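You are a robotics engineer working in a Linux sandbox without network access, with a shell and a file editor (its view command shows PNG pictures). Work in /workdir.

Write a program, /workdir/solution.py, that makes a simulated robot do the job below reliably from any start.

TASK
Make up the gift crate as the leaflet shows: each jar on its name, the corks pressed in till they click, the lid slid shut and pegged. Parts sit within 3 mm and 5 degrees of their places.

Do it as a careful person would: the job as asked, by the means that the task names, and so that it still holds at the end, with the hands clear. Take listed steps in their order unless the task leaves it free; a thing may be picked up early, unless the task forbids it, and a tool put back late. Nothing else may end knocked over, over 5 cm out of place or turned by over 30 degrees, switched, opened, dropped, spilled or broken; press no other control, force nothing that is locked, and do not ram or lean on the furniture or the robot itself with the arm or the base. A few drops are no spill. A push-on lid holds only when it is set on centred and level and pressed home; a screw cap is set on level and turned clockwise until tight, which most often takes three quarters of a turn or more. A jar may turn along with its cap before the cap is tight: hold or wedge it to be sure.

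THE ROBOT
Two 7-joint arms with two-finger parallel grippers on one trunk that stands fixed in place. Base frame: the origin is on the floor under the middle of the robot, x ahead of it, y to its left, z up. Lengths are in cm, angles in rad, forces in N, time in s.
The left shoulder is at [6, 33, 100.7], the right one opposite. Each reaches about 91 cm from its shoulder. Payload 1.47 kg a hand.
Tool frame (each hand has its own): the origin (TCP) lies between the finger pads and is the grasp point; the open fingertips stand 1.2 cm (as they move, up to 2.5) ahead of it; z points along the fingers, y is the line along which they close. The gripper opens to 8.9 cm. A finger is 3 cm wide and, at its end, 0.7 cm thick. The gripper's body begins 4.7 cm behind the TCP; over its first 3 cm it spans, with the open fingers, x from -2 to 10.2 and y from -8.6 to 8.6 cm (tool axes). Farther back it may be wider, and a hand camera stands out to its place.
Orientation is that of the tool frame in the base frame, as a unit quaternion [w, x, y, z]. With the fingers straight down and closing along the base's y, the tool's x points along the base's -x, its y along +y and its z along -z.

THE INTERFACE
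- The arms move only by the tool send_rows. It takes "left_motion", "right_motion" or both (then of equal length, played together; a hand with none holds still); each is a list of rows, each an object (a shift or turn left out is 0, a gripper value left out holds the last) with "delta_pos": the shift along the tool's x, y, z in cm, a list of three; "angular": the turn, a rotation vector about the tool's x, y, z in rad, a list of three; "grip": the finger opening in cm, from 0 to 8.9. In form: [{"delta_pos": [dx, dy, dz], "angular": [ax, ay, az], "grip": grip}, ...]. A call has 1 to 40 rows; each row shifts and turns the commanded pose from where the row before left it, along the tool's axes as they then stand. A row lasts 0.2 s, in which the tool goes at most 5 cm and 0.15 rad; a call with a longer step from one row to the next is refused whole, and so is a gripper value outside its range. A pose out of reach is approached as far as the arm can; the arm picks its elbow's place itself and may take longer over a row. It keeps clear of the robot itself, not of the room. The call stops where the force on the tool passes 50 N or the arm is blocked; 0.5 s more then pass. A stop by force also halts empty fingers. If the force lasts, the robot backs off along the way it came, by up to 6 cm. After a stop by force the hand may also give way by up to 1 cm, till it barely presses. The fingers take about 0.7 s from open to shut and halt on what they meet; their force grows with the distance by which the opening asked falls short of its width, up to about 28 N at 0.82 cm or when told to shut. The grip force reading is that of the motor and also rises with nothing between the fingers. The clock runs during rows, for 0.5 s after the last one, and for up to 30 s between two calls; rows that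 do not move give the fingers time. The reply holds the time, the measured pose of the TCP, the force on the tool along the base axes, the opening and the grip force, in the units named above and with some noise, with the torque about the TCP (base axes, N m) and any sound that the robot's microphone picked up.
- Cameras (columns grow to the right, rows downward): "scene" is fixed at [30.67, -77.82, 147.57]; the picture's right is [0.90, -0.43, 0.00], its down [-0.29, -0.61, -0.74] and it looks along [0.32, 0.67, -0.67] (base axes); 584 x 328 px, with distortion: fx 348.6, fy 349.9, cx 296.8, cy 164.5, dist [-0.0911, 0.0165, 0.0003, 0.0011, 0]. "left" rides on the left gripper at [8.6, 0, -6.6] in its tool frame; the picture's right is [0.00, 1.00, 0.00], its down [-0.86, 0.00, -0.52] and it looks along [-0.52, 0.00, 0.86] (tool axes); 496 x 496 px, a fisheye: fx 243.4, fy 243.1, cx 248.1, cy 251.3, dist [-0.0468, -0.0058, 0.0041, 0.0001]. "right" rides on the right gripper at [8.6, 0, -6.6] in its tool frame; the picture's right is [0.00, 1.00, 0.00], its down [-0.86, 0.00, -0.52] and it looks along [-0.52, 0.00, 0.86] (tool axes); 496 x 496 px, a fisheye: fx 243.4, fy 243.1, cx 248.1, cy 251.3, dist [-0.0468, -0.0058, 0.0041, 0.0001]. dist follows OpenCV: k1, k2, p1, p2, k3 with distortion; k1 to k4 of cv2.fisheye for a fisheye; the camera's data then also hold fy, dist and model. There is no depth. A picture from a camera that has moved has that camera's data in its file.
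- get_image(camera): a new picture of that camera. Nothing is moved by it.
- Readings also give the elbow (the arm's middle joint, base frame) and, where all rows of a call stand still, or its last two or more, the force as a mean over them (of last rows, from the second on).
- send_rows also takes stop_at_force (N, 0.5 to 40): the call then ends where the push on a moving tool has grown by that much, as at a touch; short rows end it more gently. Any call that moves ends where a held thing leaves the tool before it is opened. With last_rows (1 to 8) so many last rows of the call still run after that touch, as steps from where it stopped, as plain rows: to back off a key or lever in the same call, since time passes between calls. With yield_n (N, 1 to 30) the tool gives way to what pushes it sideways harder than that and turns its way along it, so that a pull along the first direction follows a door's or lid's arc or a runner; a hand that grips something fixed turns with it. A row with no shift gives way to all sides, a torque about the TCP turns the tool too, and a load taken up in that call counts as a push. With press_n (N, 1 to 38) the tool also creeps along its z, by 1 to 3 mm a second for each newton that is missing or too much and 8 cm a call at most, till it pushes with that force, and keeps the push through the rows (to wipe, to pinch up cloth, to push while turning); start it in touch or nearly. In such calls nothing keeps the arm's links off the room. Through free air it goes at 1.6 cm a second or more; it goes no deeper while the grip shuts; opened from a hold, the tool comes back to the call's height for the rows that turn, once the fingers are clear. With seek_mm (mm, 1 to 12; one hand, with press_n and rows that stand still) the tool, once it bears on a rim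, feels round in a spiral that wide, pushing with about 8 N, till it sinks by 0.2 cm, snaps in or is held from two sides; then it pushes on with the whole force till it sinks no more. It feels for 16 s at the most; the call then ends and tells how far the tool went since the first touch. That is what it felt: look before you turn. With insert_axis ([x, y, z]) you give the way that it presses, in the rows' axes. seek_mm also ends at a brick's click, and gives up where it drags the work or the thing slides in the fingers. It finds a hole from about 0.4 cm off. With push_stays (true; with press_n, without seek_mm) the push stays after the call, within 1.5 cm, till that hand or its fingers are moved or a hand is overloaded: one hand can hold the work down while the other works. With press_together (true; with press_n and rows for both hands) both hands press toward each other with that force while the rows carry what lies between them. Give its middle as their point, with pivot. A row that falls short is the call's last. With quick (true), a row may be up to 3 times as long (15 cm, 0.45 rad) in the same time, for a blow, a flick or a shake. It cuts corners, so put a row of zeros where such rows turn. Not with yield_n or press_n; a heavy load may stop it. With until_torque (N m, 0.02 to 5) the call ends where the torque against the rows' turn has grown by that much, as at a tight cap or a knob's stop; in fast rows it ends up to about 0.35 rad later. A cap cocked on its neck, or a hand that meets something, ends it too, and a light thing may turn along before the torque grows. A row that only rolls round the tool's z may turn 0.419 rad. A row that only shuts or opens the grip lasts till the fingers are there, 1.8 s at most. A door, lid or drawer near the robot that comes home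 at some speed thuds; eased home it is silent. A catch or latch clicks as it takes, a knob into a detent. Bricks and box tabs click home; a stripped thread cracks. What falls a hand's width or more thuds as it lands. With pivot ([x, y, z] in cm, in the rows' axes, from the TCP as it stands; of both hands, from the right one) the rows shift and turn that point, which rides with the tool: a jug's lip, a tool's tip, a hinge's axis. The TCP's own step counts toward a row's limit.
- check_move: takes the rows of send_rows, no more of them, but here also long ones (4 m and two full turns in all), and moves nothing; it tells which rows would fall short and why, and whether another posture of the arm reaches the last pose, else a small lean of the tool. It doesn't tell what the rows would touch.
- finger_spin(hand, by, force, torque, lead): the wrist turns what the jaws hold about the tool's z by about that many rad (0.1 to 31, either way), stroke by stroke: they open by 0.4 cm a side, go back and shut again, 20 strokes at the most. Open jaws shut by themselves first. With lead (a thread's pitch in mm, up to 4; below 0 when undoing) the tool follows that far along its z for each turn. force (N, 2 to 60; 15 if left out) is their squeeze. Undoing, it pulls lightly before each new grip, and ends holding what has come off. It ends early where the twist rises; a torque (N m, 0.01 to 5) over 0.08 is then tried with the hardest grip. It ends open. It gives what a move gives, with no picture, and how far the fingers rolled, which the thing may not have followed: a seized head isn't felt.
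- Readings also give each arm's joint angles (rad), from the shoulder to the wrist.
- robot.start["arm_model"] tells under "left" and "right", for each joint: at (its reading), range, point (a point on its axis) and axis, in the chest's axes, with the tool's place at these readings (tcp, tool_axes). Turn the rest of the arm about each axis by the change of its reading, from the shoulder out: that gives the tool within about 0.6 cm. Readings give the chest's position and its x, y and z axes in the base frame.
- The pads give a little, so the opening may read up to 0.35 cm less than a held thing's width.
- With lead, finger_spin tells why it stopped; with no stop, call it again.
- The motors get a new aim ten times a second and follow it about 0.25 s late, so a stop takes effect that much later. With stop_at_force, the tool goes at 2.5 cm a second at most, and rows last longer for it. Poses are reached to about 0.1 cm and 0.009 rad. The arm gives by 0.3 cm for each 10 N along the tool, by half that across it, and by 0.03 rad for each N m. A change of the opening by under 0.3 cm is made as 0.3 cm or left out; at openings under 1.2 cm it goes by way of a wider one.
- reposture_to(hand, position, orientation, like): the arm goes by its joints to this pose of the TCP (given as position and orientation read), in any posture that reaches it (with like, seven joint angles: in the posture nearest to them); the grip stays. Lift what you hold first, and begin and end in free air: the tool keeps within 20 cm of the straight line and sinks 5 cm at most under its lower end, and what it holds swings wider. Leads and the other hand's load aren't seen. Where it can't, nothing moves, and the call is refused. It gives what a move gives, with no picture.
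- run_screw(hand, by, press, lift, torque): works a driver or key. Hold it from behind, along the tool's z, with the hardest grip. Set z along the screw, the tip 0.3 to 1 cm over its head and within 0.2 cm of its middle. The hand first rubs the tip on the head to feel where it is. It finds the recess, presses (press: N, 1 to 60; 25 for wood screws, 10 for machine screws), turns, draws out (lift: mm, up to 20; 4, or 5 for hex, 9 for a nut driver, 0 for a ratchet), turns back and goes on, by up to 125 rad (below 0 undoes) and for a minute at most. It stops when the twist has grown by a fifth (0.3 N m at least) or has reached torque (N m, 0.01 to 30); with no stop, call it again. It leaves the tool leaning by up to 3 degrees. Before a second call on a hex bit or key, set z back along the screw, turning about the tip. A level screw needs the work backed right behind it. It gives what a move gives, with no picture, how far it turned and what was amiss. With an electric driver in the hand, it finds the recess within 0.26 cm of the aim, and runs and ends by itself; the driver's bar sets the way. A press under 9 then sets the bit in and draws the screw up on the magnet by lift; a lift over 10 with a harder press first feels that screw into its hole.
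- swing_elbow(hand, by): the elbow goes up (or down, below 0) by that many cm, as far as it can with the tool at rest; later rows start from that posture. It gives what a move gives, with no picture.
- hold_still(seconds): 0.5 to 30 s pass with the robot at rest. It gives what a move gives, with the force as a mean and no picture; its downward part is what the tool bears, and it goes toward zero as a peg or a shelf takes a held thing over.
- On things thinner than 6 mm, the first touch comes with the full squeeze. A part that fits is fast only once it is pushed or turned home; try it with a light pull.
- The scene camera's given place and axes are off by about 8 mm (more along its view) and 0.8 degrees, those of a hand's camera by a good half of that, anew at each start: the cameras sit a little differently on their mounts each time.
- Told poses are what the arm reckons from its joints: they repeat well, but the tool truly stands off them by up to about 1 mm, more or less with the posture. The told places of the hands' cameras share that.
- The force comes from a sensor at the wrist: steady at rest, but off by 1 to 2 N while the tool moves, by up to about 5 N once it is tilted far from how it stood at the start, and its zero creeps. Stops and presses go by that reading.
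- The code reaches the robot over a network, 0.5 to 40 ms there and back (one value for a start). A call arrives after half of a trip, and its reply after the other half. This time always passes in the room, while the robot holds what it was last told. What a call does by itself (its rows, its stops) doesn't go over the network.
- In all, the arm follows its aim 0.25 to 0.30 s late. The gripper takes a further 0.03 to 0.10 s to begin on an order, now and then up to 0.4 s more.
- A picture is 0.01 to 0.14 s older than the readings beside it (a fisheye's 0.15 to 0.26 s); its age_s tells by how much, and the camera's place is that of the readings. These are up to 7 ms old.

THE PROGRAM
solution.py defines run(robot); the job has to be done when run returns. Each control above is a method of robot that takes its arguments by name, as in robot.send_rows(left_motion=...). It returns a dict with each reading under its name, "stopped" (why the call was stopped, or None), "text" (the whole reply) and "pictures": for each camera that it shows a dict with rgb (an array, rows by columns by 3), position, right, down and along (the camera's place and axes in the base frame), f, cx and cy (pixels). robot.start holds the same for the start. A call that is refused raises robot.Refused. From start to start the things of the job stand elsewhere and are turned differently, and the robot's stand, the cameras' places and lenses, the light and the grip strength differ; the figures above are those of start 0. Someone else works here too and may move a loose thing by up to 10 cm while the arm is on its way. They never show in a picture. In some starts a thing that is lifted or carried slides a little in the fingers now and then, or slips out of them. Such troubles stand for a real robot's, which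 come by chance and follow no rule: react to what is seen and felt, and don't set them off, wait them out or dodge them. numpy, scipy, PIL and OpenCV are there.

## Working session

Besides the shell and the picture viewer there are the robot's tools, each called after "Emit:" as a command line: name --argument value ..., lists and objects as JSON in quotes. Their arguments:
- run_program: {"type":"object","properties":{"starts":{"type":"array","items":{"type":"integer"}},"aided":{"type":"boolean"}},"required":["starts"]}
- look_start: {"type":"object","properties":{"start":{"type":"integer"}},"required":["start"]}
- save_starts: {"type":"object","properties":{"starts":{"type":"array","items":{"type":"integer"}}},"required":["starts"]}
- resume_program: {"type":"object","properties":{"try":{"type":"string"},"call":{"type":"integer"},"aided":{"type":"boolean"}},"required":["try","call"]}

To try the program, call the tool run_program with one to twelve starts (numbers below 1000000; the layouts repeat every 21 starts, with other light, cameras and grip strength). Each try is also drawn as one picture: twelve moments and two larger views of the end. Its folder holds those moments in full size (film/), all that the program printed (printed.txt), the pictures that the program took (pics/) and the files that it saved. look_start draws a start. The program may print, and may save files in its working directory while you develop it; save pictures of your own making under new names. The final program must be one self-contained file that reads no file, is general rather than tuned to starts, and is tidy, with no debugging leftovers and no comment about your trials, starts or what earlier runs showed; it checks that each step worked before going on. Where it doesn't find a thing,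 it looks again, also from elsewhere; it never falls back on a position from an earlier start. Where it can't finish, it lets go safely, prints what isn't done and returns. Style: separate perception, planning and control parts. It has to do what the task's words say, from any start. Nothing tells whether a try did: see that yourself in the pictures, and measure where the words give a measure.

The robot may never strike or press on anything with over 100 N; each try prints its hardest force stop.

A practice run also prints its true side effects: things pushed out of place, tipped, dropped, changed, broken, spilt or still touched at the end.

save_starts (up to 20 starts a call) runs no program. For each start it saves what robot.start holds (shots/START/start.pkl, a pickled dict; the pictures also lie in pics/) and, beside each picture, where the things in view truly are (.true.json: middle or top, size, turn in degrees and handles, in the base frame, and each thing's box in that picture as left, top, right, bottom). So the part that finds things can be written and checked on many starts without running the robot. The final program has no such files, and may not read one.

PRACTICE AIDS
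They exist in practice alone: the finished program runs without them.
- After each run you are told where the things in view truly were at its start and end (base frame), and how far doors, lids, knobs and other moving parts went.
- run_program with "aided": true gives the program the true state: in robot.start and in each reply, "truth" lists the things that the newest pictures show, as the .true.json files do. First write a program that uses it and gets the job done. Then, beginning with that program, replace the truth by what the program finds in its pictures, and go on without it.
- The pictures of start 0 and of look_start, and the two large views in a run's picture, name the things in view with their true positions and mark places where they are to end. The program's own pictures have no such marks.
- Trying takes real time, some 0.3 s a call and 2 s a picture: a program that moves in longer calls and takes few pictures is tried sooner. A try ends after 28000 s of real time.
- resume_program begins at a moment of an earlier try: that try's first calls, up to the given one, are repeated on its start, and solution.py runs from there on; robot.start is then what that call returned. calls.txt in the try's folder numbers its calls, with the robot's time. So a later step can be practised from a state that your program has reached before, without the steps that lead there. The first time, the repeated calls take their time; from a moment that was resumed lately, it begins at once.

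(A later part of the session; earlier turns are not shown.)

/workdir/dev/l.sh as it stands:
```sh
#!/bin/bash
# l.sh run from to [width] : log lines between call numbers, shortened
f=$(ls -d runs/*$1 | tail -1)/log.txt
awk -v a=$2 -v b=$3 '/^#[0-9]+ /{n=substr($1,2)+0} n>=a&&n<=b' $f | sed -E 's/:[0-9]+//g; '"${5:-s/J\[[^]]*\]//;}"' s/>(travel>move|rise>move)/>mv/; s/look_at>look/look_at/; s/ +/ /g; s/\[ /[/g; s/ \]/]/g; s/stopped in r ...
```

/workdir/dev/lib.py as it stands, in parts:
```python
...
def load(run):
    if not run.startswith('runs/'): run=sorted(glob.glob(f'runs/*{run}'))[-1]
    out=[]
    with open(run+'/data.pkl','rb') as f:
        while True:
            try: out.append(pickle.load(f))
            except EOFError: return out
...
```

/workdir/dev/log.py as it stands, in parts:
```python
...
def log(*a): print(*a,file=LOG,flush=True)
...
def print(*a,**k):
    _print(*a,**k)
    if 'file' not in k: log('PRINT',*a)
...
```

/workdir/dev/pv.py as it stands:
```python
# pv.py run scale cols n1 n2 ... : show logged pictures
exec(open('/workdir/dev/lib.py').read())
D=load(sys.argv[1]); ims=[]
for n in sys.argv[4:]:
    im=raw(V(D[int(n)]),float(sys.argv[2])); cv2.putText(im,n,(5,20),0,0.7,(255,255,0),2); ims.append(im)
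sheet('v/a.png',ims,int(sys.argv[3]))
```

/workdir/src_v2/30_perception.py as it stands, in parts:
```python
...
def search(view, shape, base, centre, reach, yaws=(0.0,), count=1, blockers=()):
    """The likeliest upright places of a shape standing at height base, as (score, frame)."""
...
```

Emit:
run_program --starts '[75,76,77,78,79,80,81,82]' --aided true

```text
start 75: the program ran to its end; ended at 3577 s after 1400 calls; force stops 0; side effects: none; picture: runs/027_start75/film.png
truly, at the start (base frame, cm): gift crate middle [72.1, -6.6, 77.7], turned -85.0 degrees; long divider middle [55.9, -10.0, 76.2], turned -101.0 degrees; short divider middle [57.8, -27.1, 76.2], turned 0.0 degrees; short divider middle [57.8, -31.5, 76.2], turned 0.0 degrees; short divider middle [57.9, -35.9, 76.2], turned 0.0 degrees; pesto jar middle [82.5, 32.0, 76.6], turned -79.0 degrees; olive jar middle [85.3, 23.6, 76.6], turned -69.0 degrees; pepper jar middle [74.8, 23.5, 76.6], turned -103.0 degrees; honey jar middle [85.4, 6.0, 76.6], turned -105.0 degrees; salt jar middle [71.8, 41.4, 76.1], turned -69.0 degrees; chilli jar middle [75.3, 30.4, 76.1], turned -116.0 degrees; juniper jar middle [67.9, 23.2, 76.1], turned -72.0 degrees; saffron jar middle [71.7, 14.0, 76.1], turned -111.0 degrees; sliding lid middle [75.7, -37.1, 75.0], turned -95.0 degrees; lid peg middle [55.1, -44.6, 76.6], turned -120.0 degrees; lid peg middle [58.6, -46.5, 76.6], turned -120.0 degrees
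truly, at the end (base frame, cm): gift crate middle [71.3, -5.8, 77.7], turned -86.0 degrees; sliding lid middle [71.4, -6.2, 81.4], turned -86.0 degrees; lid peg middle [68.2, -19.3, 81.4], turned -108.0 degrees; lid peg middle [76.2, -18.7, 81.4], turned 125.0 degrees; cork middle [55.9, 38.0, 75.0], turned -104.0 degrees; peg block middle [56.9, -45.5, 75.3], turned -30.0 degrees; divider rack middle [57.8, -31.5, 74.8], turned 0.0 degrees; divider rest middle [55.8, -10.0, 74.8], turned -101.0 degrees
gave up the salt jar's cork
gave up the salt jar's cork
gave up the last check of the jars
The crate is made up.
VERDICT jars 8 max 1.32 lid,pegs [0.8 0.1 7.4] [13.7 -4.   7.4] [13.6  4.   7.4]
cpu 570 pics 357 calls 1399

start 76: the program ran to its end; ended at 2131 s after 938 calls; force stops 0; side effects: none; picture: runs/027_start76/film.png
truly, at the start (base frame, cm): gift crate middle [70.4, -6.8, 77.7], turned -94.0 degrees; long divider middle [56.9, -4.8, 76.2], turned -94.0 degrees; short divider middle [57.8, -25.5, 76.2], turned 1.0 degrees; short divider middle [57.9, -29.9, 76.2], turned 1.0 degrees; short divider middle [57.9, -34.3, 76.2], turned 1.0 degrees; pesto jar middle [86.3, 34.4, 76.6], turned -74.0 degrees; olive jar middle [75.7, 32.4, 76.6], turned -85.0 degrees; pepper jar middle [78.6, 26.3, 76.6], turned -88.0 degrees; honey jar middle [76.2, 17.4, 76.6], turned -101.0 degrees; salt jar middle [66.3, 36.4, 76.1], turned -78.0 degrees; chilli jar middle [65.8, 29.5, 76.1], turned -81.0 degrees; juniper jar middle [68.9, 20.8, 76.1], turned -87.0 degrees; saffron jar middle [65.9, 12.0, 76.1], turned -103.0 degrees; sliding lid middle [80.6, -37.6, 75.0], turned -97.0 degrees; lid peg middle [55.5, -42.4, 76.6], turned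 -76.0 degrees; lid peg middle [59.4, -41.4, 76.6], turned -76.0 degrees
truly, at the end (base frame, cm): gift crate middle [68.0, -6.7, 77.7], turned -95.0 degrees; sliding lid middle [67.9, -7.1, 81.4], turned -95.0 degrees; lid peg middle [62.7, -19.5, 81.5], turned 81.0 degrees; lid peg middle [70.7, -20.2, 81.4], turned -51.0 degrees; peg block middle [57.4, -41.9, 75.3], turned 15.0 degrees; divider rack middle [57.9, -30.0, 74.8], turned 1.0 degrees; divider rest middle [56.8, -4.8, 74.8], turned -93.0 degrees
The crate is made up.
VERDICT jars 8 max 0.19 lid,pegs [ 0.8 -0.1  7.4] [13.6 -4.2  7.5] [13.6  3.9  7.4]
cpu 233 pics 222 calls 937

start 77: the program ran to its end; ended at 9641 s after 3300 calls; force stops 0; side effects: taster saffron broken; picture: runs/027_start77/film.png
truly, at the start (base frame, cm): gift crate middle [70.9, -4.4, 77.7], turned -95.0 degrees; long divider middle [55.6, -10.1, 76.2], turned -91.0 degrees; short divider middle [57.1, -27.2, 76.2], turned 4.0 degrees; short divider middle [57.4, -31.6, 76.2], turned 4.0 degrees; short divider middle [57.7, -36.0, 76.2], turned 4.0 degrees; pesto jar middle [83.4, 23.9, 76.6], turned -71.0 degrees; olive jar middle [76.1, 28.8, 76.6], turned -88.0 degrees; pepper jar middle [75.1, 21.4, 76.6], turned -79.0 degrees; honey jar middle [76.9, 13.9, 76.6], turned -92.0 degrees; salt jar middle [78.8, 35.4, 76.1], turned -65.0 degrees; chilli jar middle [67.8, 29.5, 76.1], turned -66.0 degrees; juniper jar middle [68.5, 21.5, 76.1], turned -98.0 degrees; saffron jar middle [67.6, 14.0, 76.1], turned -85.0 degrees; sliding lid middle [73.5, -38.9, 75.0], turned -85.0 degrees; lid peg middle [54.1, -45.7, 76.6], turned -90.0 degrees; lid peg middle [58.1, -45.7, 76.6], turned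 -90.0 degrees
truly, at the end (base frame, cm): gift crate middle [71.1, -4.3, 77.7], turned -95.0 degrees; saffron jar middle [-335.9, -792.9, -5999.9], turned 16.0 degrees; sliding lid middle [71.1, -4.7, 81.4], turned -95.0 degrees; lid peg middle [65.9, -17.1, 81.5], turned -73.0 degrees; lid peg middle [73.9, -17.8, 81.4], turned 103.0 degrees; cork middle [68.1, 40.7, 75.0], turned -64.0 degrees; cork middle [64.0, 15.0, 75.0], turned 171.0 degrees; peg block middle [56.0, -45.7, 75.3], turned 0.0 degrees; divider rack middle [57.4, -31.6, 74.8], turned 4.0 degrees; divider rest middle [55.6, -10.1, 74.8], turned -91.0 degrees
gave up the salt jar
gave up the salt jar
gave up the saffron jar
gave up the saffron jar
gave up the salt jar's cork
gave up the salt jar's cork
gave up the saffron jar's cork
gave up the saffron jar's cork
gave up the last check of the jars
gave up the last check of the jars
The crate is made up.
VERDICT jars 8 max 886.71 lid,pegs [0.8 0.  7.4] [13.6 -4.1  7.5] [13.6  4.   7.4]
cpu 2860 pics 1163 calls 3299

start 78: the program ran to its end; ended at 3232 s after 1325 calls; force stops 0; side effects: none; picture: runs/027_start78/film.png
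truly, at the start (base frame, cm): gift crate middle [71.1, -4.0, 77.7], turned -82.0 degrees; long divider middle [56.0, -2.1, 76.2], turned -97.0 degrees; short divider middle [58.2, -25.3, 76.2], turned -5.0 degrees; short divider middle [57.8, -29.7, 76.2], turned -5.0 degrees; short divider middle [57.4, -34.1, 76.2], turned -5.0 degrees; pesto jar middle [85.6, 26.7, 76.6], turned -68.0 degrees; olive jar middle [83.9, 19.2, 76.6], turned -91.0 degrees; pepper jar middle [76.1, 22.5, 76.6], turned -79.0 degrees; honey jar middle [74.7, 16.0, 76.6], turned -84.0 degrees; salt jar middle [75.3, 29.4, 76.1], turned -88.0 degrees; chilli jar middle [68.1, 29.8, 76.1], turned -90.0 degrees; juniper jar middle [65.4, 22.3, 76.1], turned -92.0 degrees; saffron jar middle [67.1, 15.6, 76.1], turned -88.0 degrees; sliding lid middle [75.1, -39.1, 75.0], turned -93.0 degrees; lid peg middle [53.9, -44.8, 76.6], turned -70.0 degrees; lid peg middle [57.7, -43.4, 76.6], turned -70.0 degrees
truly, at the end (base frame, cm): gift crate middle [72.3, -5.1, 77.7], turned -82.0 degrees; sliding lid middle [72.3, -5.4, 81.4], turned -82.0 degrees; lid peg middle [70.2, -18.7, 81.5], turned -49.0 degrees; lid peg middle [78.1, -17.5, 81.4], turned -54.0 degrees; cork middle [55.0, 40.0, 75.0], turned -127.0 degrees; peg block middle [55.8, -44.1, 75.3], turned 20.0 degrees; divider rack middle [57.8, -29.6, 74.8], turned -5.0 degrees
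gave up the juniper jar's cork
gave up the juniper jar's cork
The crate is made up.
VERDICT jars 8 max 0.18 lid,pegs [ 0.7 -0.   7.4] [13.6 -4.   7.5] [13.5  4.   7.4]
cpu 404 pics 306 calls 1324

start 79: the program ran to its end; ended at 826 s after 324 calls; force stops 0; side effects: none; picture: runs/027_start79/film.png
truly, at the start (base frame, cm): gift crate middle [75.5, -6.4, 77.7], turned -98.0 degrees; long divider middle [59.3, -1.1, 76.2], turned -103.0 degrees; short divider middle [58.5, -24.9, 76.2], turned -6.0 degrees; short divider middle [58.0, -29.2, 76.2], turned -6.0 degrees; short divider middle [57.5, -33.6, 76.2], turned -6.0 degrees; pesto jar middle [85.1, 37.7, 76.6], turned -89.0 degrees; olive jar middle [82.8, 23.1, 76.6], turned -63.0 degrees; pepper jar middle [74.8, 25.9, 76.6], turned -95.0 degrees; honey jar middle [74.1, 17.4, 76.6], turned -73.0 degrees; salt jar middle [76.4, 40.2, 76.1], turned -85.0 degrees; chilli jar middle [67.7, 32.7, 76.1], turned -74.0 degrees; juniper jar middle [68.6, 24.3, 76.1], turned -87.0 degrees; saffron jar middle [65.5, 18.0, 76.1], turned -91.0 degrees; sliding lid middle [75.3, -39.6, 75.0], turned -100.0 degrees; lid peg middle [54.9, -41.1, 76.6], turned -104.0 degrees; lid peg middle [58.7, -42.1, 76.6], turned -104.0 degrees
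truly, at the end (base frame, cm): gift crate middle [72.4, 0.1, 77.7], turned -97.0 degrees; long divider middle [72.5, 0.5, 76.4], turned -97.0 degrees; short divider middle [75.1, -6.1, 74.7], turned 82.0 degrees; short divider middle [58.0, -29.3, 76.2], turned -6.0 degrees; short divider middle [57.5, -33.7, 76.2], turned -6.0 degrees; pesto jar middle [85.1, 37.7, 76.6], turned -89.0 degrees; olive jar middle [82.8, 23.1, 76.6], turned -63.0 degrees; pepper jar middle [74.8, 25.9, 76.6], turned -95.0 degrees; honey jar middle [74.1, 17.4, 76.6], turned -73.0 degrees; salt jar middle [76.4, 40.2, 76.1], turned -85.0 degrees; chilli jar middle [67.7, 32.7, 76.1], turned -74.0 degrees; juniper jar middle [68.6, 24.3, 76.1], turned -87.0 degrees; saffron jar middle [65.5, 18.0, 76.1], turned -91.0 degrees; sliding lid middle [75.3, -39.6, 75.0], turned -100.0 degrees; lid peg middle [54.9, -41.1, 76.6], turned -104.0 degrees; lid peg middle [58.7, -42.1, 76.6], turned -104.0 degrees
gave up short divider 1
Not done: short divider 1, short divider 2, short divider 3, bringing the crate within reach, the pesto jar, the olive jar, the pepper jar, the honey jar, the salt jar, the chilli jar, the juniper jar, the saffron jar, the salt jar's cork, the chilli jar's cork, the juniper jar's cork, the saffron jar's cork, the last check of the jars, the lid, peg 1, peg 2.
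VERDICT jars 8 max 30.37 lid,pegs [39.5  7.7  1. ] [ 43.4 -12.3   2.6] [44.  -8.5  2.6]
cpu 190 pics 121 calls 323

start 80: the program ran to its end; ended at 6735 s after 3383 calls; force stops 0; side effects: none; picture: runs/027_start80/film.png
truly, at the start (base frame, cm): gift crate middle [69.9, -6.4, 77.7], turned -92.0 degrees; long divider middle [54.0, -8.7, 76.2], turned -95.0 degrees; short divider middle [58.0, -28.1, 76.2], turned -2.0 degrees; short divider middle [57.9, -32.5, 76.2], turned -2.0 degrees; short divider middle [57.7, -36.9, 76.2], turned -2.0 degrees; pesto jar middle [75.7, 40.5, 76.6], turned -84.0 degrees; olive jar middle [79.6, 29.2, 76.6], turned -83.0 degrees; pepper jar middle [77.5, 22.1, 76.6], turned -108.0 degrees; honey jar middle [83.7, 14.1, 76.6], turned -77.0 degrees; salt jar middle [68.4, 38.4, 76.1], turned -85.0 degrees; chilli jar middle [70.2, 31.8, 76.1], turned -72.0 degrees; juniper jar middle [67.6, 22.9, 76.1], turned -51.0 degrees; saffron jar middle [70.0, 12.2, 76.1], turned -61.0 degrees; sliding lid middle [77.1, -39.0, 75.0], turned -82.0 degrees; lid peg middle [56.9, -47.1, 76.6], turned -122.0 degrees; lid peg middle [60.2, -49.2, 76.6], turned -122.0 degrees
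truly, at the end (base frame, cm): gift crate middle [59.8, -7.1, 78.7], turned -93.0 degrees; long divider middle [59.7, -6.7, 77.3], turned -93.0 degrees; short divider middle [59.3, -13.0, 77.3], turned -3.0 degrees; short divider middle [60.1, -0.2, 77.3], turned -3.0 degrees; short divider middle [59.7, -6.6, 77.3], turned -3.0 degrees; pesto jar middle [63.7, 3.0, 77.7], turned -39.0 degrees; olive jar middle [63.4, -3.5, 77.7], turned -100.0 degrees; pepper jar middle [62.9, -10.1, 77.7], turned -118.0 degrees; honey jar middle [57.8, -2.9, 77.9], turned -3.0 degrees; salt jar middle [68.4, 38.4, 76.1], turned -85.0 degrees; chilli jar middle [69.3, 30.7, 76.1], turned -73.0 degrees; juniper jar middle [58.1, 3.2, 77.9], turned 177.0 degrees; saffron jar middle [69.5, 11.0, 76.1], turned -61.0 degrees; sliding lid middle [59.0, -30.4, 82.1], turned -93.0 degrees; lid peg middle [56.9, -47.1, 76.6], turned -122.0 degrees; lid peg middle [60.2, -49.2, 76.6], turned -122.0 degrees
gave up the honey jar
gave up the honey jar
gave up the salt jar
gave up the salt jar
gave up the chilli jar
gave up the chilli jar
gave up the juniper jar
gave up the juniper jar
gave up the saffron jar
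gave up the saffron jar
gave up the salt jar's cork
gave up the salt jar's cork
gave up the chilli jar's cork
gave up the chilli jar's cork
gave up the juniper jar's cork
gave up the juniper jar's cork
gave up the saffron jar's cork
gave up the saffron jar's cork
gave up the last check of the jars
gave up the last check of the jars
gave up the last check of the jars
gave up the last check of the jars
gave up the last check of the jars
gave up the lid
Not done: the lid, peg 1, peg 2.
VERDICT jars 8 max 37.10 lid,pegs [23.7  0.4  8.1] [40.5 -0.8  2.6] [42.4  2.6  2.6]
cpu 886 pics 1179 calls 3382

start 81: the program ran to its end; ended at 2766 s after 1161 calls; force stops 0; side effects: none; picture: runs/027_start81/film.png
truly, at the start (base frame, cm): gift crate middle [72.0, -4.8, 77.7], turned -88.0 degrees; long divider middle [57.6, -7.1, 76.2], turned -95.0 degrees; short divider middle [58.3, -28.9, 76.2], turned -10.0 degrees; short divider middle [57.6, -33.2, 76.2], turned -10.0 degrees; short divider middle [56.9, -37.5, 76.2], turned -10.0 degrees; pesto jar middle [83.5, 30.1, 76.6], turned -94.0 degrees; olive jar middle [74.5, 30.9, 76.6], turned -96.0 degrees; pepper jar middle [81.6, 20.0, 76.6], turned -88.0 degrees; honey jar middle [74.2, 14.8, 76.6], turned -89.0 degrees; salt jar middle [68.2, 40.0, 76.1], turned -99.0 degrees; chilli jar middle [66.9, 31.5, 76.1], turned -88.0 degrees; juniper jar middle [70.1, 23.7, 76.1], turned -88.0 degrees; saffron jar middle [68.1, 16.2, 76.1], turned -83.0 degrees; sliding lid middle [80.9, -38.8, 75.0], turned -90.0 degrees; lid peg middle [56.0, -49.4, 76.6], turned -85.0 degrees; lid peg middle [60.0, -49.1, 76.6], turned -85.0 degrees
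truly, at the end (base frame, cm): gift crate middle [71.9, -4.8, 77.7], turned -87.0 degrees; sliding lid middle [71.9, -5.2, 81.4], turned -87.0 degrees; lid peg middle [68.4, -18.2, 81.5], turned 4.0 degrees; lid peg middle [76.4, -17.8, 81.4], turned 50.0 degrees; peg block middle [57.9, -49.3, 75.3], turned 5.0 degrees; divider rack middle [57.6, -33.2, 74.8], turned -9.0 degrees; divider rest middle [57.7, -7.2, 74.8], turned -95.0 degrees
The crate is made up.
VERDICT jars 8 max 0.18 lid,pegs [ 0.8 -0.   7.4] [13.6 -4.2  7.5] [13.6  3.8  7.4]
cpu 368 pics 279 calls 1160

start 82: the program ran to its end; ended at 1970 s after 852 calls; force stops 0; side effects: none; picture: runs/027_start82/film.png
truly, at the start (base frame, cm): gift crate middle [69.2, -6.4, 77.7], turned -87.0 degrees; long divider middle [55.9, -6.7, 76.2], turned -81.0 degrees; short divider middle [57.9, -25.0, 76.2], turned 1.0 degrees; short divider middle [57.9, -29.4, 76.2], turned 1.0 degrees; short divider middle [58.0, -33.8, 76.2], turned 1.0 degrees; pesto jar middle [82.7, 33.2, 76.6], turned -93.0 degrees; olive jar middle [74.3, 32.1, 76.6], turned -73.0 degrees; pepper jar middle [75.1, 23.8, 76.6], turned -110.0 degrees; honey jar middle [75.5, 15.1, 76.6], turned -116.0 degrees; salt jar middle [76.4, 41.0, 76.1], turned -85.0 degrees; chilli jar middle [67.0, 33.4, 76.1], turned -108.0 degrees; juniper jar middle [67.1, 23.0, 76.1], turned -90.0 degrees; saffron jar middle [66.6, 13.7, 76.1], turned -85.0 degrees; sliding lid middle [80.6, -39.2, 75.0], turned -87.0 degrees; lid peg middle [58.2, -48.8, 76.6], turned -80.0 degrees; lid peg middle [62.1, -48.1, 76.6], turned -80.0 degrees
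truly, at the end (base frame, cm): gift crate middle [70.6, -6.4, 77.7], turned -87.0 degrees; sliding lid middle [70.6, -6.8, 81.4], turned -87.0 degrees; lid peg middle [67.3, -19.8, 81.4], turned -69.0 degrees; lid peg middle [75.3, -19.3, 81.4], turned -70.0 degrees; peg block middle [60.1, -48.4, 75.3], turned 10.0 degrees; divider rack middle [57.9, -29.5, 74.8], turned 1.0 degrees; divider rest middle [55.9, -6.7, 74.8], turned -82.0 degrees
The crate is made up.
VERDICT jars 8 max 0.12 lid,pegs [ 0.8 -0.   7.4] [13.6 -4.   7.4] [13.5  4.   7.4]
cpu 255 pics 212 calls 851
```

```bash
cd /workdir; dev/s2.sh 027 | cut -c1-520 | grep -v 'last check'| head -70
```

```text
== 027_start75
  the pesto jar #196 | !pesto jar or neighbour has moved#202; F61(-32,22,3,t0) D F68(-17,7,2,t90) H
  the salt jar's cork #510 | D F128(-10,-4,6,t0) S F133(-9,-3,5,t0) L !cork or neighbour has moved#552; F139(-10,-3,5,t21) L !fingers did not close cork#570; F145(-10,-4,5,t14) S F150(-10,-4,5,t45) S F155(-10,-4,5,t9) S F160(-11,-4,5,t6) S F165(-11,-4,5,t10) S !cork could not be brought over#657; F170(-11,-4,5,t0) S F175(-11,-3,5,t19) L !cork or neighbour has moved#689; F181(-10,-4,5,t19) S F186(-10,-3,5,t0) L F192(-21,-5,1,t0) !cork does not enter salt jar#771; GGAVEUP
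  the salt jar's cork #779 | !cork salt jar did not click#789; !cork salt jar did not click#800; !cork salt jar did not click#811; !cork salt jar did not click#822; !cork salt jar did not click#833; !cork salt jar did not click#844; GGAVEUP
  the chilli jar's cork #845 | D F215(-11,-4,5,t25) S F228(-11,-4,5,t18) S F241(-10,-4,5,t18) S F262(-10,-4,5,t27) S F267(-10,-4,5,t6) S !cork could not be brought over#1026; F272(-10,-4,6,t180) S F277(-10,-3,6,t177) H
  ok: long:F30(4,-2,4,t91)H olive:F82(-27,17,3,t0) juniper:F109(-16,-7,2,t90)H saffron:F297(0,-5,6,t83)H lid:F326(30,0,1,t0) peg:F346(49,-17,1,t87)H
== 027_start76
  ok: short:F43(17,-10,1,t102)H pesto:F59(-44,9,2,t92)H pepper:F82(-16,6,3,t0) honey:F97(-29,5,2,t90) chilli:F115(-36,-5,2,t0) juniper:F126(-28,-1,2,t0) saffron:F138(-18,-4,2,t0) chilli:F155(-18,-17,1,t0) juniper:F165(-30,-16,1,t0) peg:F199(36,-6,3,t0) peg:F213(28,-9,1,t83)H
== 027_start77
  the olive jar #186 | D F51(-33,2,3,t0) F61(-37,-14,2,t0)
  the pepper jar #287 | !pepper jar stays off its name#327;
  the salt jar #382 | D F94(-10,-3,3,t90) S F108(-10,-2,3,t90) S F113(-10,-3,3,t90) S F118(-10,-3,3,t90) S F183(21,18,3,t133) S !no way get at salt jar#622; F237(21,18,3,t135) S !no way get at salt jar#743; F295(-10,-3,3,t90) S F300(-10,-3,3,t90) S F305(-10,-3,3,t90) S F338(-10,-3,3,t90) S F351(-10,-3,3,t90) S !salt jar could not be brought over#1023; F356(-10,-3,3,t90) S F362(-10,-3,3,t90) S F375(-10,-3,3,t90) S F432(21,18,3,t133) S !no way get at salt jar#1223; F446(21,18,4,t136) L !salt jar or neighbour has move
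  the salt jar #1256 | GERROR  GGAVEUP
  the saffron jar #1304 | D F523(-10,-3,3,t90) S F581(21,19,4,t90) S !no way get at saffron jar#1592; F643(20,20,4,t90) S !no way get at saffron jar#1728; F705(21,20,4,t90) S !no way get at saffron jar#1861; !saffron jar is nowhere be seen; F820(21,20,4,t90) F882(20,20,3,t90) S !no way get at saffron jar#2250; GGAVEUP
  the saffron jar #2251 | !saffron jar is not seen in its cell; x6 GGAVEUP
  the salt jar's cork #2293 | GERROR  GGAVEUP
  the salt jar's cork #2293 | GERROR  GGAVEUP
  the saffron jar's cork #2396 | L D F931(-20,-6,1,t180) H L F939(-20,-11,1,t0) L F945(-18,-9,1,t0) L F951(-20,-11,1,t0) L !cork could not be brought over#2535; F957(-18,-9,1,t0) L F963(-20,-11,1,t0) L F969(-18,-9,1,t0) L F975(-20,-11,1,t0) L F981(-19,-9,1,t0) L !cork could not be brought over#2655; F987(-20,-11,1,t0) L F993(-19,-9,1,t0) L F999(-20,-11,1,t0) L F1005(-18,-9,1,t0) L F1011(-20,-11,1,t0) L !cork could not be brought over#2775; F1017(-18,-9,1,t0) L F1023(-20,-11,1,t0) L F1029(-18,-9,1,t0) L F1035(-20,-1
  the saffron jar's cork #3016 | !saffron jar is not seen in its cell; x6 GGAVEUP
  the lid #3124 | D F1124(35,5,1,t0) !lid slipped out fingers#3156; F1132(35,5,1,t0)
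  ok: pepper:F73(2,4,3,t0) juniper:F915(-2,-11,1,t180)H peg:F1152(53,-5,2,t180)H
== 027_start78
  calibrating the right camera #2 | !crate moved between views#14;
  the pesto jar #178 | D F55(-30,19,3,t0) !pesto jar slipped out fingers#210; F66(-31,13,2,t90) H
  the olive jar #289 | D F85(-11,11,2,t90) H !olive jar slipped out fingers#328; F96(-5,11,2,t90) F102(-5,11,2,t90) S F107(-5,11,2,t90) S F112(-5,11,2,t90) H
  the salt jar's cork #728 | D F186(-10,-3,5,t0) L F192(-19,-4,1,t0)
  the juniper jar's cork #829 | D F210(-6,-5,6,t22) S F215(-6,-4,5,t21) S !cork is not under fingers#882; S !cork is not under fingers#889; S !cork is not under fingers#895; S !cork is not under fingers#902; S !cork is not under fingers#908; GGAVEUP
  the juniper jar's cork #909 | !cork juniper jar did not click#919; !cork juniper jar did not click#930; !cork juniper jar did not click#941; !cork juniper jar did not click#952; !cork juniper jar did not click#963; !cork juniper jar did not click#974; GGAVEUP
  the saffron jar's cork #975 | F231(-6,-4,5,t0) S F236(-6,-4,5,t0) S F241(-6,-3,5,t0) L D F251(-22,-13,1,t180) H
  ok: pepper:F124(-26,7,3,t0) honey:F140(-27,5,2,t90)H chilli:F160(-2,-3,3,t90)H peg:F299(19,-9,1,t81)H
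== 027_start79
  short divider 1 #88 | D F88(39,11,2,t33) !fingers did not close short divider#246; F94(41,11,2,t26) !fingers did not close short divider#264; F104(38,11,2,t33) !fingers did not close short divider#290; F110(40,11,2,t25) !fingers did not close short divider#308; F116(41,11,2,t26) !short divider or neighbour has moved#322; GGAVEUP
  ok: 
== 027_start80
  the honey jar #275 | D F77(-4,-3,3,t90) H !fingers did not close honey jar#315; F85(-4,-3,3,t90) H !fingers did not close honey jar#340; !wood part is nowhere be seen; x3 GGAVEUP
  the honey jar #498 | GERROR  GGAVEUP
  the salt jar #498 | !wood part is nowhere be seen; x6 GGAVEUP
  the salt jar #814 | !wood part is nowhere be seen; x6 GGAVEUP
  the chilli jar #1133 | !wood part is nowhere be seen; x6 GGAVEUP
  the chilli jar #1451 | !wood part is nowhere be seen; x6 GGAVEUP
  the juniper jar #1770 | !wood part is nowhere be seen; x3 D F738(-9,-2,3,t90) H !fingers met something way juniper jar#2002; F745(-9,-3,3,t90) H !juniper jar or neighbour has moved#2019; GGAVEUP
  the juniper jar #2020 | GERROR  GGAVEUP
  the saffron jar #2020 | !right arm falls short#2028; !right arm falls short#2038; !fingers met something way saffron jar#2048; F757(-18,-2,2,t0) !fingers met something way saffron jar#2071; F764(-19,-2,2,t0) !fingers met something way saffron jar#2091; F771(-19,-2,2,t0) !fingers met something way saffron jar#2111; GGAVEUP
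  the saffron jar #2112 | GERROR  GGAVEUP
  the salt jar's cork #2112 | L D F780(-22,-8,1,t0) L F786(-20,-8,1,t0) L F792(-20,-8,1,t0) L F798(-20,-8,1,t0) L F804(-20,-8,1,t0) L !cork could not be brought over#2243; F810(-20,-9,1,t0) L F816(-20,-8,1,t0) L F822(-20,-8,1,t0) L F828(-20,-8,1,t0) L F834(-20,-8,1,t0) L !cork could not be brought over#2363; F840(-20,-8,1,t0) L F846(-20,-8,1,t0) L F852(-20,-8,1,t0) L F858(-20,-8,1,t0) L F864(-20,-8,1,t0) L !cork could not be brought over#2483; F870(-20,-8,1,t0) L F876(-20,-8,1,t0) L F882(-20,-8,1,t0) L F888(-20,-8,
  the salt jar's cork #2724 | !salt jar is not seen in its cell; x6 GGAVEUP
  the chilli jar's cork #2802 | L D !forced drop left it in fingers#2813; L F970(-19,-8,2,t33) !cork or neighbour has moved#2848; F976(-19,-8,2,t33) !cork or neighbour has moved#2863; F982(-19,-8,2,t33) !cork or neighbour has moved#2878; F988(-19,-8,2,t33) !cork or neighbour has moved#2893; F994(-19,-8,2,t33) F1002(-21,-8,1,t0) L F1008(-19,-5,1,t0) L !fingers met something way cork#2961; GGAVEUP
  the chilli jar's cork #2962 | !no way get at chilli jar#2972; !chilli jar is not seen in its cell; x5 GGAVEUP
  the juniper jar's cork #3003 | GERROR  GGAVEUP
  the juniper jar's cork #3003 | GERROR  GGAVEUP
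  the saffron jar's cork #3003 | GERROR  GGAVEUP
  the saffron jar's cork #3003 | GERROR  GGAVEUP
  the lid #3134 | !crate has moved#3161; !lid slipped out fingers#3164; !wood part is nowhere be seen; x4 GGAVEUP
  ok: pesto:F50(-41,5,2,t90)H
== 027_start81
  short divider 2 #98 | D F34(0,1,2,t180) H !short divider did not go down its guides#167; L F50(-20,-11,2,t180) H
  the olive jar #265 | D F75(-23,3,2,t90) H F83(-30,-1,2,t0)
  the chilli jar #504 | D F128(-4,-3,3,t33) S F134(-4,-3,3,t0) L F140(-20,-11,2,t0)
  the saffron jar #621 | D F160(-24,-9,2,t90) H !saffron jar or neighbour has moved#658; F167(-24,-8,2,t90) H
  peg 1 #1037 | D F256(25,-3,1,t84) H !fingers did not close peg#1073; F262(25,-3,1,t87) H
  ok: pepper:F94(-24,8,3,t0) salt:F115(-40,-2,2,t0) salt:F186(-16,-6,1,t0) chilli:F200(-10,-11,1,t0) lid:F236(30,0,1,t0) peg:F272(44,-18,4,t24)
== 027_start82
  calibrating the left camera #18 | !crate moved between views#31;
  the salt jar's cork #536 | D F147(-9,-3,5,t0) L F153(-22,-5,1,t0)
  ok: long:F33(0,-15,2,t0) short:F48(27,-13,3,t0) salt:F91(-24,2,2,t0) chilli:F106(-42,-4,2,t0) juniper:F121(-24,-3,2,t90)H saffron:F134(-20,-3,2,t0) lid:F191(34,9,1,t0)
```

```bash
cd /workdir; python3 - <<'P'
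import re,glob
for f in sorted(glob.glob('runs/0[12]*/log.txt')):
    L=open(f).read().split('\n')
    for i,l in enumerate(L):
        if 'PRINT Trouble' in l and 'slipped' in l and not L[i-1].startswith('DROP'):
            c=[x for x in L[:i] if x.startswith('#')][-1]
            fo=next((x for x in L[i:i+200] if x.startswith('FOUND')),'')
            m=re.search(r'crate \[(.*?)\] tilt (\d+)',fo)
            print(f[5:-8],re.search(r': the (.*) slipped',l)[1],'|',re.sub(r':\d+','',c.split()[3])[-40:],re.search(r'p\[(.*?)\]',c)[1] if 'p[' in c else '', '|', m and ([round(float(x)) for x in m[1].split()],m[2]))
P
```

```text
022_start48 juniper jar | fetch>take>rise>move 71.65 17.34 82.01 | ([-20, 1, 2], '0')
022_start52 long divider | fit_divider>retrieve>travel>move 54.74 -1.89 87.32 | ([-1, -20, 1], '92')
023_start54 long divider | hover>travel>head_for>move 62.62 -7.84 87.91 | ([5, -10, 0], '90')
023_start54 honey jar | fetch>take>rise>move 83.97  5.88 82.53 | ([-10, 15, 3], '4')
023_start54 peg | hover>travel>head_for>move  70.51 -26.32  90.44 | ([19, 1, 1], '85')
023_start55 peg | retrieve>travel>head_for>move 60.31 -6.11 87.29 | ([-9, 1, 7], '78')
026_start64 cork | set_cork>hover>travel>head_for>move 59.99 18.83 86.92 | ([-25, -10, 1], '0')
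026_start65 cork | set_cork>hover>travel>head_for>move 53.05 19.42 86.89 | ([-23, -18, 1], '0')
026_start65 lid | start_lid>travel>head_for>move  74.33 -45.21  83.73 | ([35, 1, 1], '0')
026_start68 short divider | fit_divider>retrieve>take>rise>move  54.05 -30.17  80.67 | ([27, -15, 2], '0')
026_start68 juniper jar | pack_jar>hover>travel>head_for>move 68.13  3.32 89.47 | ([-7, 0, 6], '81')
026_start71 saffron jar | pack_jar>hover>travel>head_for>move 62.04  2.36 89.3  | ([-6, -10, 2], '0')
026_start72 short divider | fit_divider>retrieve>take>rise>move  55.15 -37.21  80.74 | ([32, -14, 2], '0')
026_start72 peg | insert_peg>hover>travel>head_for>move  72.15 -21.01  90.42 | ([19, 4, 1], '86')
026_start74 chilli jar | pack_jar>hover>travel>head_for>move 68.29 32.84 89.3  | ([-27, -5, 2], '90')
027_start77 lid | start_lid>take>rise>move  74.27 -51.73  79.33 | ([35, 5, 1], '0')
027_start78 pesto jar | hover>travel>head_for>move 83.4  25.08 88.97 | ([-31, 13, 2], '90')
027_start78 olive jar | retrieve>travel>head_for>move 81.19  7.06 86.23 | ([-5, 11, 2], '90')
027_start80 lid | set_down>travel>head_for>move  57.86 -41.64  95.26 | None
```

```bash
cd /workdir; dev/l.sh 027_start80 296 352 150 | grep -v '^ *fit' | cut -c1-190
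```

```text
#296 611s r head_for>move p[65.66 -19.42 84.48] a[102 33 0] F[-0.6 0.3 -0.2] w8.88 g0.1 
#297 PIC 76 r locate>find_fallen>find_fallen>seek>look_at 
 find_anywhere score 0.22 [66.71 -2.85 76.95] tilt 106 6.4s
#298 621s r head_for>move p[59.54 -4.53 88.99] a[13 10 0] F[-0.6 -0.1 -0.1] w8.88 g0.1 
#299 PIC 77 r locate>find_fallen>find_fallen>seek>look_at 
#300 624s r head_for>move p[61.27 6.38 85.48] a[-60 33 0] F[-0.5 -0.2 0] w8.88 g0.0 
#301 PIC 78 r locate>find_fallen>find_fallen>seek>look_at 
#302 628s r head_for>move p[57.13 -7.66 83.81] a[26 33 -0] F[-0.5 -0.1 -0.2] w8.88 g0.0 
#303 PIC 79 r locate>find_fallen>find_fallen>seek>look_at 
#304 632s r head_for>move p[70.78 -12.76 84.45] a[112 32 -0] F[-0.3 -0.1 -0.4] w8.88 g0.1 
#305 PIC 80 r locate>find_fallen>find_fallen>seek>look_at 
 find_anywhere score 0.32 [66.74 -2.51 76.7] tilt 90 7.2s
FOUND honey jar pic 77 [66.74 -2.51 76.7] crate [-3.52 -3.1 2.7] tilt 90 true 90 err [-0.06 -0.21 -0]
#306 644s r head_for>move p[59.6 -1.71 90.77] a[14 10 0] F[-0.7 -0.2 -0.2] w8.88 g0.0 
#307 PIC 81 r fetch>locate>glance>look_at 
 plan_taking None of 324 0.0s
 plan_pinches 3 right c3.0 w5.3/6.7 [3.76 0 2.65] z[-1 0 -0] y[0 0 1] 0.6s
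 plan_handover right c3.0 w5.3/6.7 [3.76 0 2.65] z[-1 0 -0] y[0 0 1] -> left c0.8 w4.2/5.6 [-1.39 0 5.86] z[0.71 0 -0.71] y[0 -1 0] at [58.56 -1.01 90
#308 647s r travel>head_for>move p[66.69 -2.51 84.19] a[-1 0 -0] F[-0.4 -0.1 0] w6.69 g0.1 
#309 PIC 82 r fetch>retrieve>take>look 
#310 649s r retrieve>take>move p[66.72 -2.54 82.7] a[-1 0 -0] F[-0.7 0 -0.2] w6.69 g0.0 
#311 652s r retrieve>take>creep p[66.76 -2.55 80.54] a[-1 0 -0] F[-0.5 0 0] w6.69 g0.1 
#312 653s r close_on>close_on>grip p[66.9 -2.62 81.05] a[-1 0 0] F[-0.5 -1.9 0.7] w1.15 g25.3 stopped in row 2 (right hand): the held thing left the t
#313 654s r close_on>close_on>grip p[66.91 -2.6 81.09] a[-1 0 0] F[-0.5 -2.6 0.2] w1.15 g25.4 
#314 656s r close_on>close_on>grip p[66.94 -2.49 81.08] a[-1 0 0] F[-0.8 -0.1 -0.2] w6.64 g0.1 
#315 658s r retrieve>take>move p[66.76 -2.45 84.17] a[-1 0 -0] F[-0.5 -0.1 -0.4] w6.64 g0.0 
PRINT Trouble with the honey jar: the fingers did not close on the honey jar.
STEP 16 the honey jar after call 315
#316 661s r park>head_for>move p[57.98 -41.94 96.02] a[0 6 -0] F[-0.4 -0.1 -0.2] w6.64 g0.0 
#317 665s r head_for>move p[62.49 -7.6 88.06] a[11 10 0] F[-0.5 -0.2 -0.1] w8.83 g0.0 
#318 PIC 83 r locate>glance>look_at 
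#319 667s r head_for>move p[62.8 -6.49 93.08] a[12 10 0] F[-0.6 -0.2 -0.1] w8.83 g0.1 
#320 PIC 84 r locate>find>look_at 
#321 669s r head_for>move p[59.7 -4.24 88.59] a[13 10 0] F[-0.4 0 -0.3] w8.83 g0.0 
#322 PIC 85 r locate>find_fallen>find_fallen>seek>look_at 
#323 672s r head_for>move p[61.26 6.7 85.07] a[-59 33 0] F[-0.7 -0.2 -0.1] w8.83 g0.0 
#324 PIC 86 r locate>find_fallen>find_fallen>seek>look_at 
#325 676s r head_for>move p[57.19 -7.34 83.37] a[27 32 -0] F[-0.9 -0.3 -0.3] w8.83 g0.1 
#326 PIC 87 r locate>find_fallen>find_fallen>seek>look_at 
#327 680s r head_for>move p[70.89 -12.42 84.43] a[112 33 -0] F[-0.4 0 -0.2] w8.83 g0.1 
#328 PIC 88 r locate>find_fallen>find_fallen>seek>look_at 
 find_anywhere score 0.30 [67.11 -0.77 76.7] tilt 90 9.7s
FOUND honey jar pic 85 [67.11 -0.77 76.7] crate [-3.55 -3.03 2.7] tilt 90 true 90 err [0.01 -0.17 -0]
#329 694s r head_for>move p[60.22 0.01 90.72] a[15 10 -0] F[-0.4 -0.2 0] w8.83 g0.1 
#330 PIC 89 r fetch>locate>glance>look_at 
 plan_taking None of 324 0.0s
 plan_pinches 5 left c3.0 w5.3/6.7 [3.76 0 2.65] z[-1 0 0] y[0 0 1] 0.5s
 plan_handover left c3.0 w5.3/6.7 [3.76 0 2.65] z[-1 0 0] y[0 0 1] -> right c0.5 w4.2/5.6 [0.61 0 6.19] z[-0.26 0 -0.97] y[0 1 0] at [61.03 2.1 85.43]
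#331 699s r park>head_for>move p[58.05 -42.03 96.02] a[0 6 -0] F[-0.6 0.2 -0.2] w8.83 g0.1 
#332 703s l travel>head_for>move p[66.94 -0.7 85.14] a[-4 0 0] F[0.2 0.1 -0.3] w0.0 g19.3 
#333 704s l travel>head_for>move p[66.99 -0.67 84.22] a[-4 0 -0] F[0.6 -0.3 -0.7] w6.72 g0.1 
#334 PIC 90 l fetch>retrieve>take>look 
#335 706s l retrieve>take>move p[67.11 -0.63 82.76] a[-4 0 -0] F[0.1 0 -0.3] w6.72 g0.0 
#336 709s l retrieve>take>creep p[67.13 -0.63 80.56] a[-4 0 -0] F[0.2 0.1 -0.6] w6.72 g0.0 
#337 710s l close_on>close_on>grip p[67.13 -0.99 81.13] a[-4 0 0] F[0.1 -2.3 1.8] w1.25 g6.6 
#338 712s l close_on>close_on>grip p[67.14 -0.9 81.05] a[-4 0 0] F[0.2 -0.1 -0.9] w6.69 g0.0 
#339 714s l retrieve>take>move p[67.18 -0.29 83.74] a[-3 0 -0] F[0 0.1 -0.4] w6.69 g0.2 
#340 715s l retrieve>take>move p[67.2 -0.68 84.27] a[-4 0 -0] F[0.2 -0.5 -0.5] w6.69 g0.0 
PRINT Trouble with the honey jar: the fingers did not close on the honey jar.
STEP 16 the honey jar after call 340
#341 719s l park>head_for>move p[58.07 42.01 96.02] a[0 5 -0] F[-0.1 0.1 -0.5] w6.69 g0.0 
#342 722s r head_for>move p[62.75 -6.01 88.05] a[12 10 -0] F[-0.8 -0.1 -0.2] w8.83 g0.0 
#343 PIC 91 r locate>glance>look_at 
#344 724s r head_for>move p[62.86 -6.52 93.06] a[12 10 -0] F[-0.7 0 -0.4] w8.83 g0.1 
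#345 PIC 92 r locate>find>look_at 
#346 727s r head_for>move p[49.9 -7.79 93.06] a[14 10 0] F[-0.8 -0.1 -0.2] w8.83 g0.1 
#347 PIC 93 r locate>find>look_at 
#348 731s r park>head_for>move p[58.02 -42.06 96] a[0 6 0] F[-0.7 0.2 -0.3] w8.83 g0.0 
#349 734s l head_for>move p[77.54 9.05 92.47] a[-9 15 -0] F[0 0 -0.1] w8.88 g0.1 
#350 PIC 94 l locate>find>look_at 
#351 737s l head_for>move p[66.78 20.71 93.05] a[-6 10 -0] F[0 -0.1 -0.5] w8.88 g0.0 
#352 PIC 95 l locate>find>look_at 
```

```bash
cd /workdir; rm -f v/a.png; python3 dev/pv.py 027_start80 0.8 4 81 84 90 92; dev/l.sh 027_start80 342 347 150 | grep fit; python3 - <<'P'
import sys; sys.argv=['','']
exec(open('/workdir/dev/lib.py').read())
D=load('027_start80')
for n in (80,82,83,88,90,91,92,100): print(n,[(t['name'][:5],t['centre'],t['yaw'],t['tilt']) for t in D[n]['truth'] if 'crate' in t['name'] or 'honey' in t['name']])
P
```

```text
 fit wood16 [69.89 -3.88 74] y-95.4 t0.0 moved [-0.01 0.63 0] n251 sh0.58 dbt0.04 gift crate err [-0.15 -1.18]
 fit wood16 [41.45 -11.9 74] y-91.8 t0.0 moved [-0.25 -0.2 0] n21 sh0.10 dbt0.07 short divider err [-27.97 -3.2]
80 [('gift ', [69.7, -6.5, 77.7], -92.0, 0), ('honey', [66.8, -2.3, 76.7], -1.0, 90)]
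82 [('gift ', [69.7, -6.5, 77.7], -92.0, 0), ('honey', [66.8, -2.3, 76.7], -1.0, 90)]
83 [('gift ', [70.0, -4.8, 77.7], -94.0, 0), ('honey', [67.1, -0.6, 76.7], -4.0, 90)]
88 [('gift ', [70.0, -4.8, 77.7], -94.0, 0), ('honey', [67.1, -0.6, 76.7], -4.0, 90)]
90 [('gift ', [70.0, -4.8, 77.7], -94.0, 0), ('honey', [67.1, -0.6, 76.7], -4.0, 90)]
91 [('gift ', [70.0, -3.1, 77.7], -96.0, 0), ('honey', [67.4, 1.2, 76.7], -5.0, 90)]
92 [('gift ', [70.0, -3.1, 77.7], -96.0, 0), ('honey', [67.4, 1.2, 76.7], -5.0, 90)]
100 [('gift ', [70.0, -3.1, 77.7], -96.0, 0), ('honey', [67.4, 1.2, 76.7], -5.0, 90)]
```

View /workdir/v/a.png

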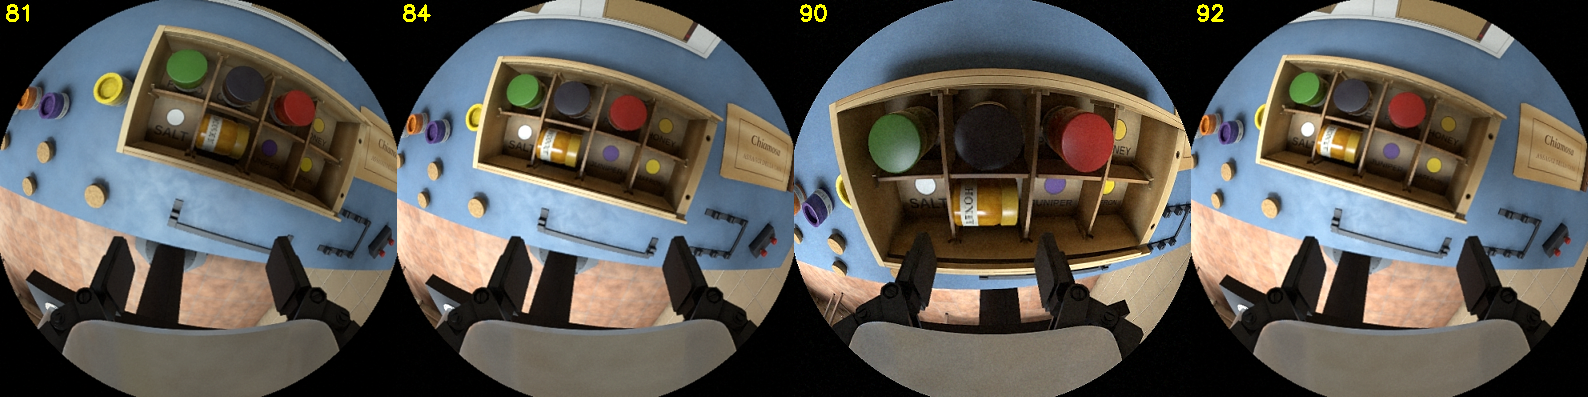

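```bash
cd /workdir
cat dev/lib.py
```

```text
import glob,pickle,time,sys
for _f in sorted(glob.glob('/workdir/src/*.py')): exec(compile(open(_f).read(),_f,'exec'))
np.set_printoptions(precision=3,suppress=True,linewidth=170)
def mkview(d,err=np.zeros(6)): return View(d['pic'],d['read'][d['side']+'_position'],d['read'][d['side']+'_grip_width'],err)
def truth(d,name):
    T=d['truth'] if isinstance(d['truth'],list) else d['truth']['things']
    return [t for t in T if t['name']==name]
def draw(view,items,scale=2,blockers=(),mask=False,crop=None):
    im=cv2.resize(np.clip(view.rgb*1.3,0,255).astype(np.uint8),None,fx=scale,fy=scale,interpolation=cv2.INTER_CUBIC)
    pts=[]
    for shape,frame in items:
        m=Matches(view,shape,frame,2,blockers); ok=m.agreeing(frame); uv=(view.project(frame(m.points))+0.5)*scale-0.5; pts.append(uv)
        for p,o in zip(uv,ok): cv2.circle(im,tuple(np.round(p*8).astype(int)),8,(0,255,0) if o else (255,0,255),-1,cv2.LINE_AA,3)
    if mask:
        for s in gripper_solids(view.opening):
            c=s.placed(view.tool).corners()
            for i in range(8):
                for j in (1,2,4):
                    if not i&j: cv2.polylines(im,[np.round((view.project(line(c[i],c[i|j],0.5))+.5)*scale).astype(np.int32)],False,(0,255,255),1)
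    if crop is not None:
        c=np.round((view.project(crop[0])+.5)*scale).astype(int); r=crop[1]
        im=np.pad(im,((r,r),(r,r),(0,0)))[max(c[1],0):max(c[1],0)+2*r,max(c[0],0):max(c[0],0)+2*r]
    return im
def sheet(f,ims,cols):
    H=max(i.shape[0] for i in ims);W=max(i.shape[1] for i in ims)
    ims=[np.pad(i,((0,H-i.shape[0]),(0,W-i.shape[1]),(0,0))) for i in ims]
    while len(ims)%cols: ims.append(ims[0]*0)
    cv2.imwrite(f,np.ascontiguousarray(np.vstack([np.hstack(ims[j:j+cols]) for j in range(0,len(ims),cols)])[...,::-1]))
def load(run):
    if not run.startswith('runs/'): run=sorted(glob.glob(f'runs/*{run}'))[-1]
    out=[]
    with open(run+'/data.pkl','rb') as f:
        while True:
            try: out.append(pickle.load(f))
            except EOFError: return out
def V(d):
    pic=dict(d['pic']); pic['rgb']=cv2.imdecode(pic['rgb'],1); return View(pic,d['p'],d['opening'],d['err'])
def shape_of(n): return {'crate':CRATE,'cork':CORK,'lid':LID,'long divider':LONG_DIVIDER,'short divider':SHORT_DIVIDER,'peg':PEG}.get(n) or JARS[n.split()[0]]
def S(d):
    sc=Scene(); st=d.get('state')
    if not st:
        for n,p,R,packed in d['things']:
            t=sc.add(n,shape_of(n),Frame(p,R)); t.stand=[]
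            if n=='crate': sc.crate=t
            if packed: t.set(Frame(p,R),sc.crate)
        if d['hold']: sc.held=min([t for t in sc.things if t.name==d['hold'][0]],key=lambda t:np.linalg.norm(t.frame.p-d['p']))
        return sc
    SO=lambda L:[Solid(Frame(*f),h,r) for f,h,r in L]; sc.fixtures=SO(st['fixtures'])
    for n,f,packed,lost,stand in st['things']:
        t=sc.add(n,shape_of(n),Frame())
        if n=='crate': sc.crate=t
        t.local,t.carrier,t.lost,t.stand=Frame(*f),sc.crate if packed else None,lost,SO(stand)
    if st['held'] is not None: sc.held=sc.things[st['held']]
    return sc
def holder(d):
    """side, tool frame, hold, opening of the hand that holds"""
    for k,(e,h,pose,hold,op) in d['state']['hands'].items():
        if hold: return k,Frame(*pose),Frame(*hold),op
def raw(v,scale=1): return cv2.resize(np.clip(v.rgb*1.2,0,255).astype(np.uint8),None,fx=scale,fy=scale,interpolation=cv2.INTER_CUBIC)
def states(run):
    run=sorted(glob.glob(f'runs/*{run}'))[-1]; out=[]
    with open(run+'/states.pkl','rb') as f:
        while True:
            try: out.append(pickle.load(f))
            except EOFError: return out
```

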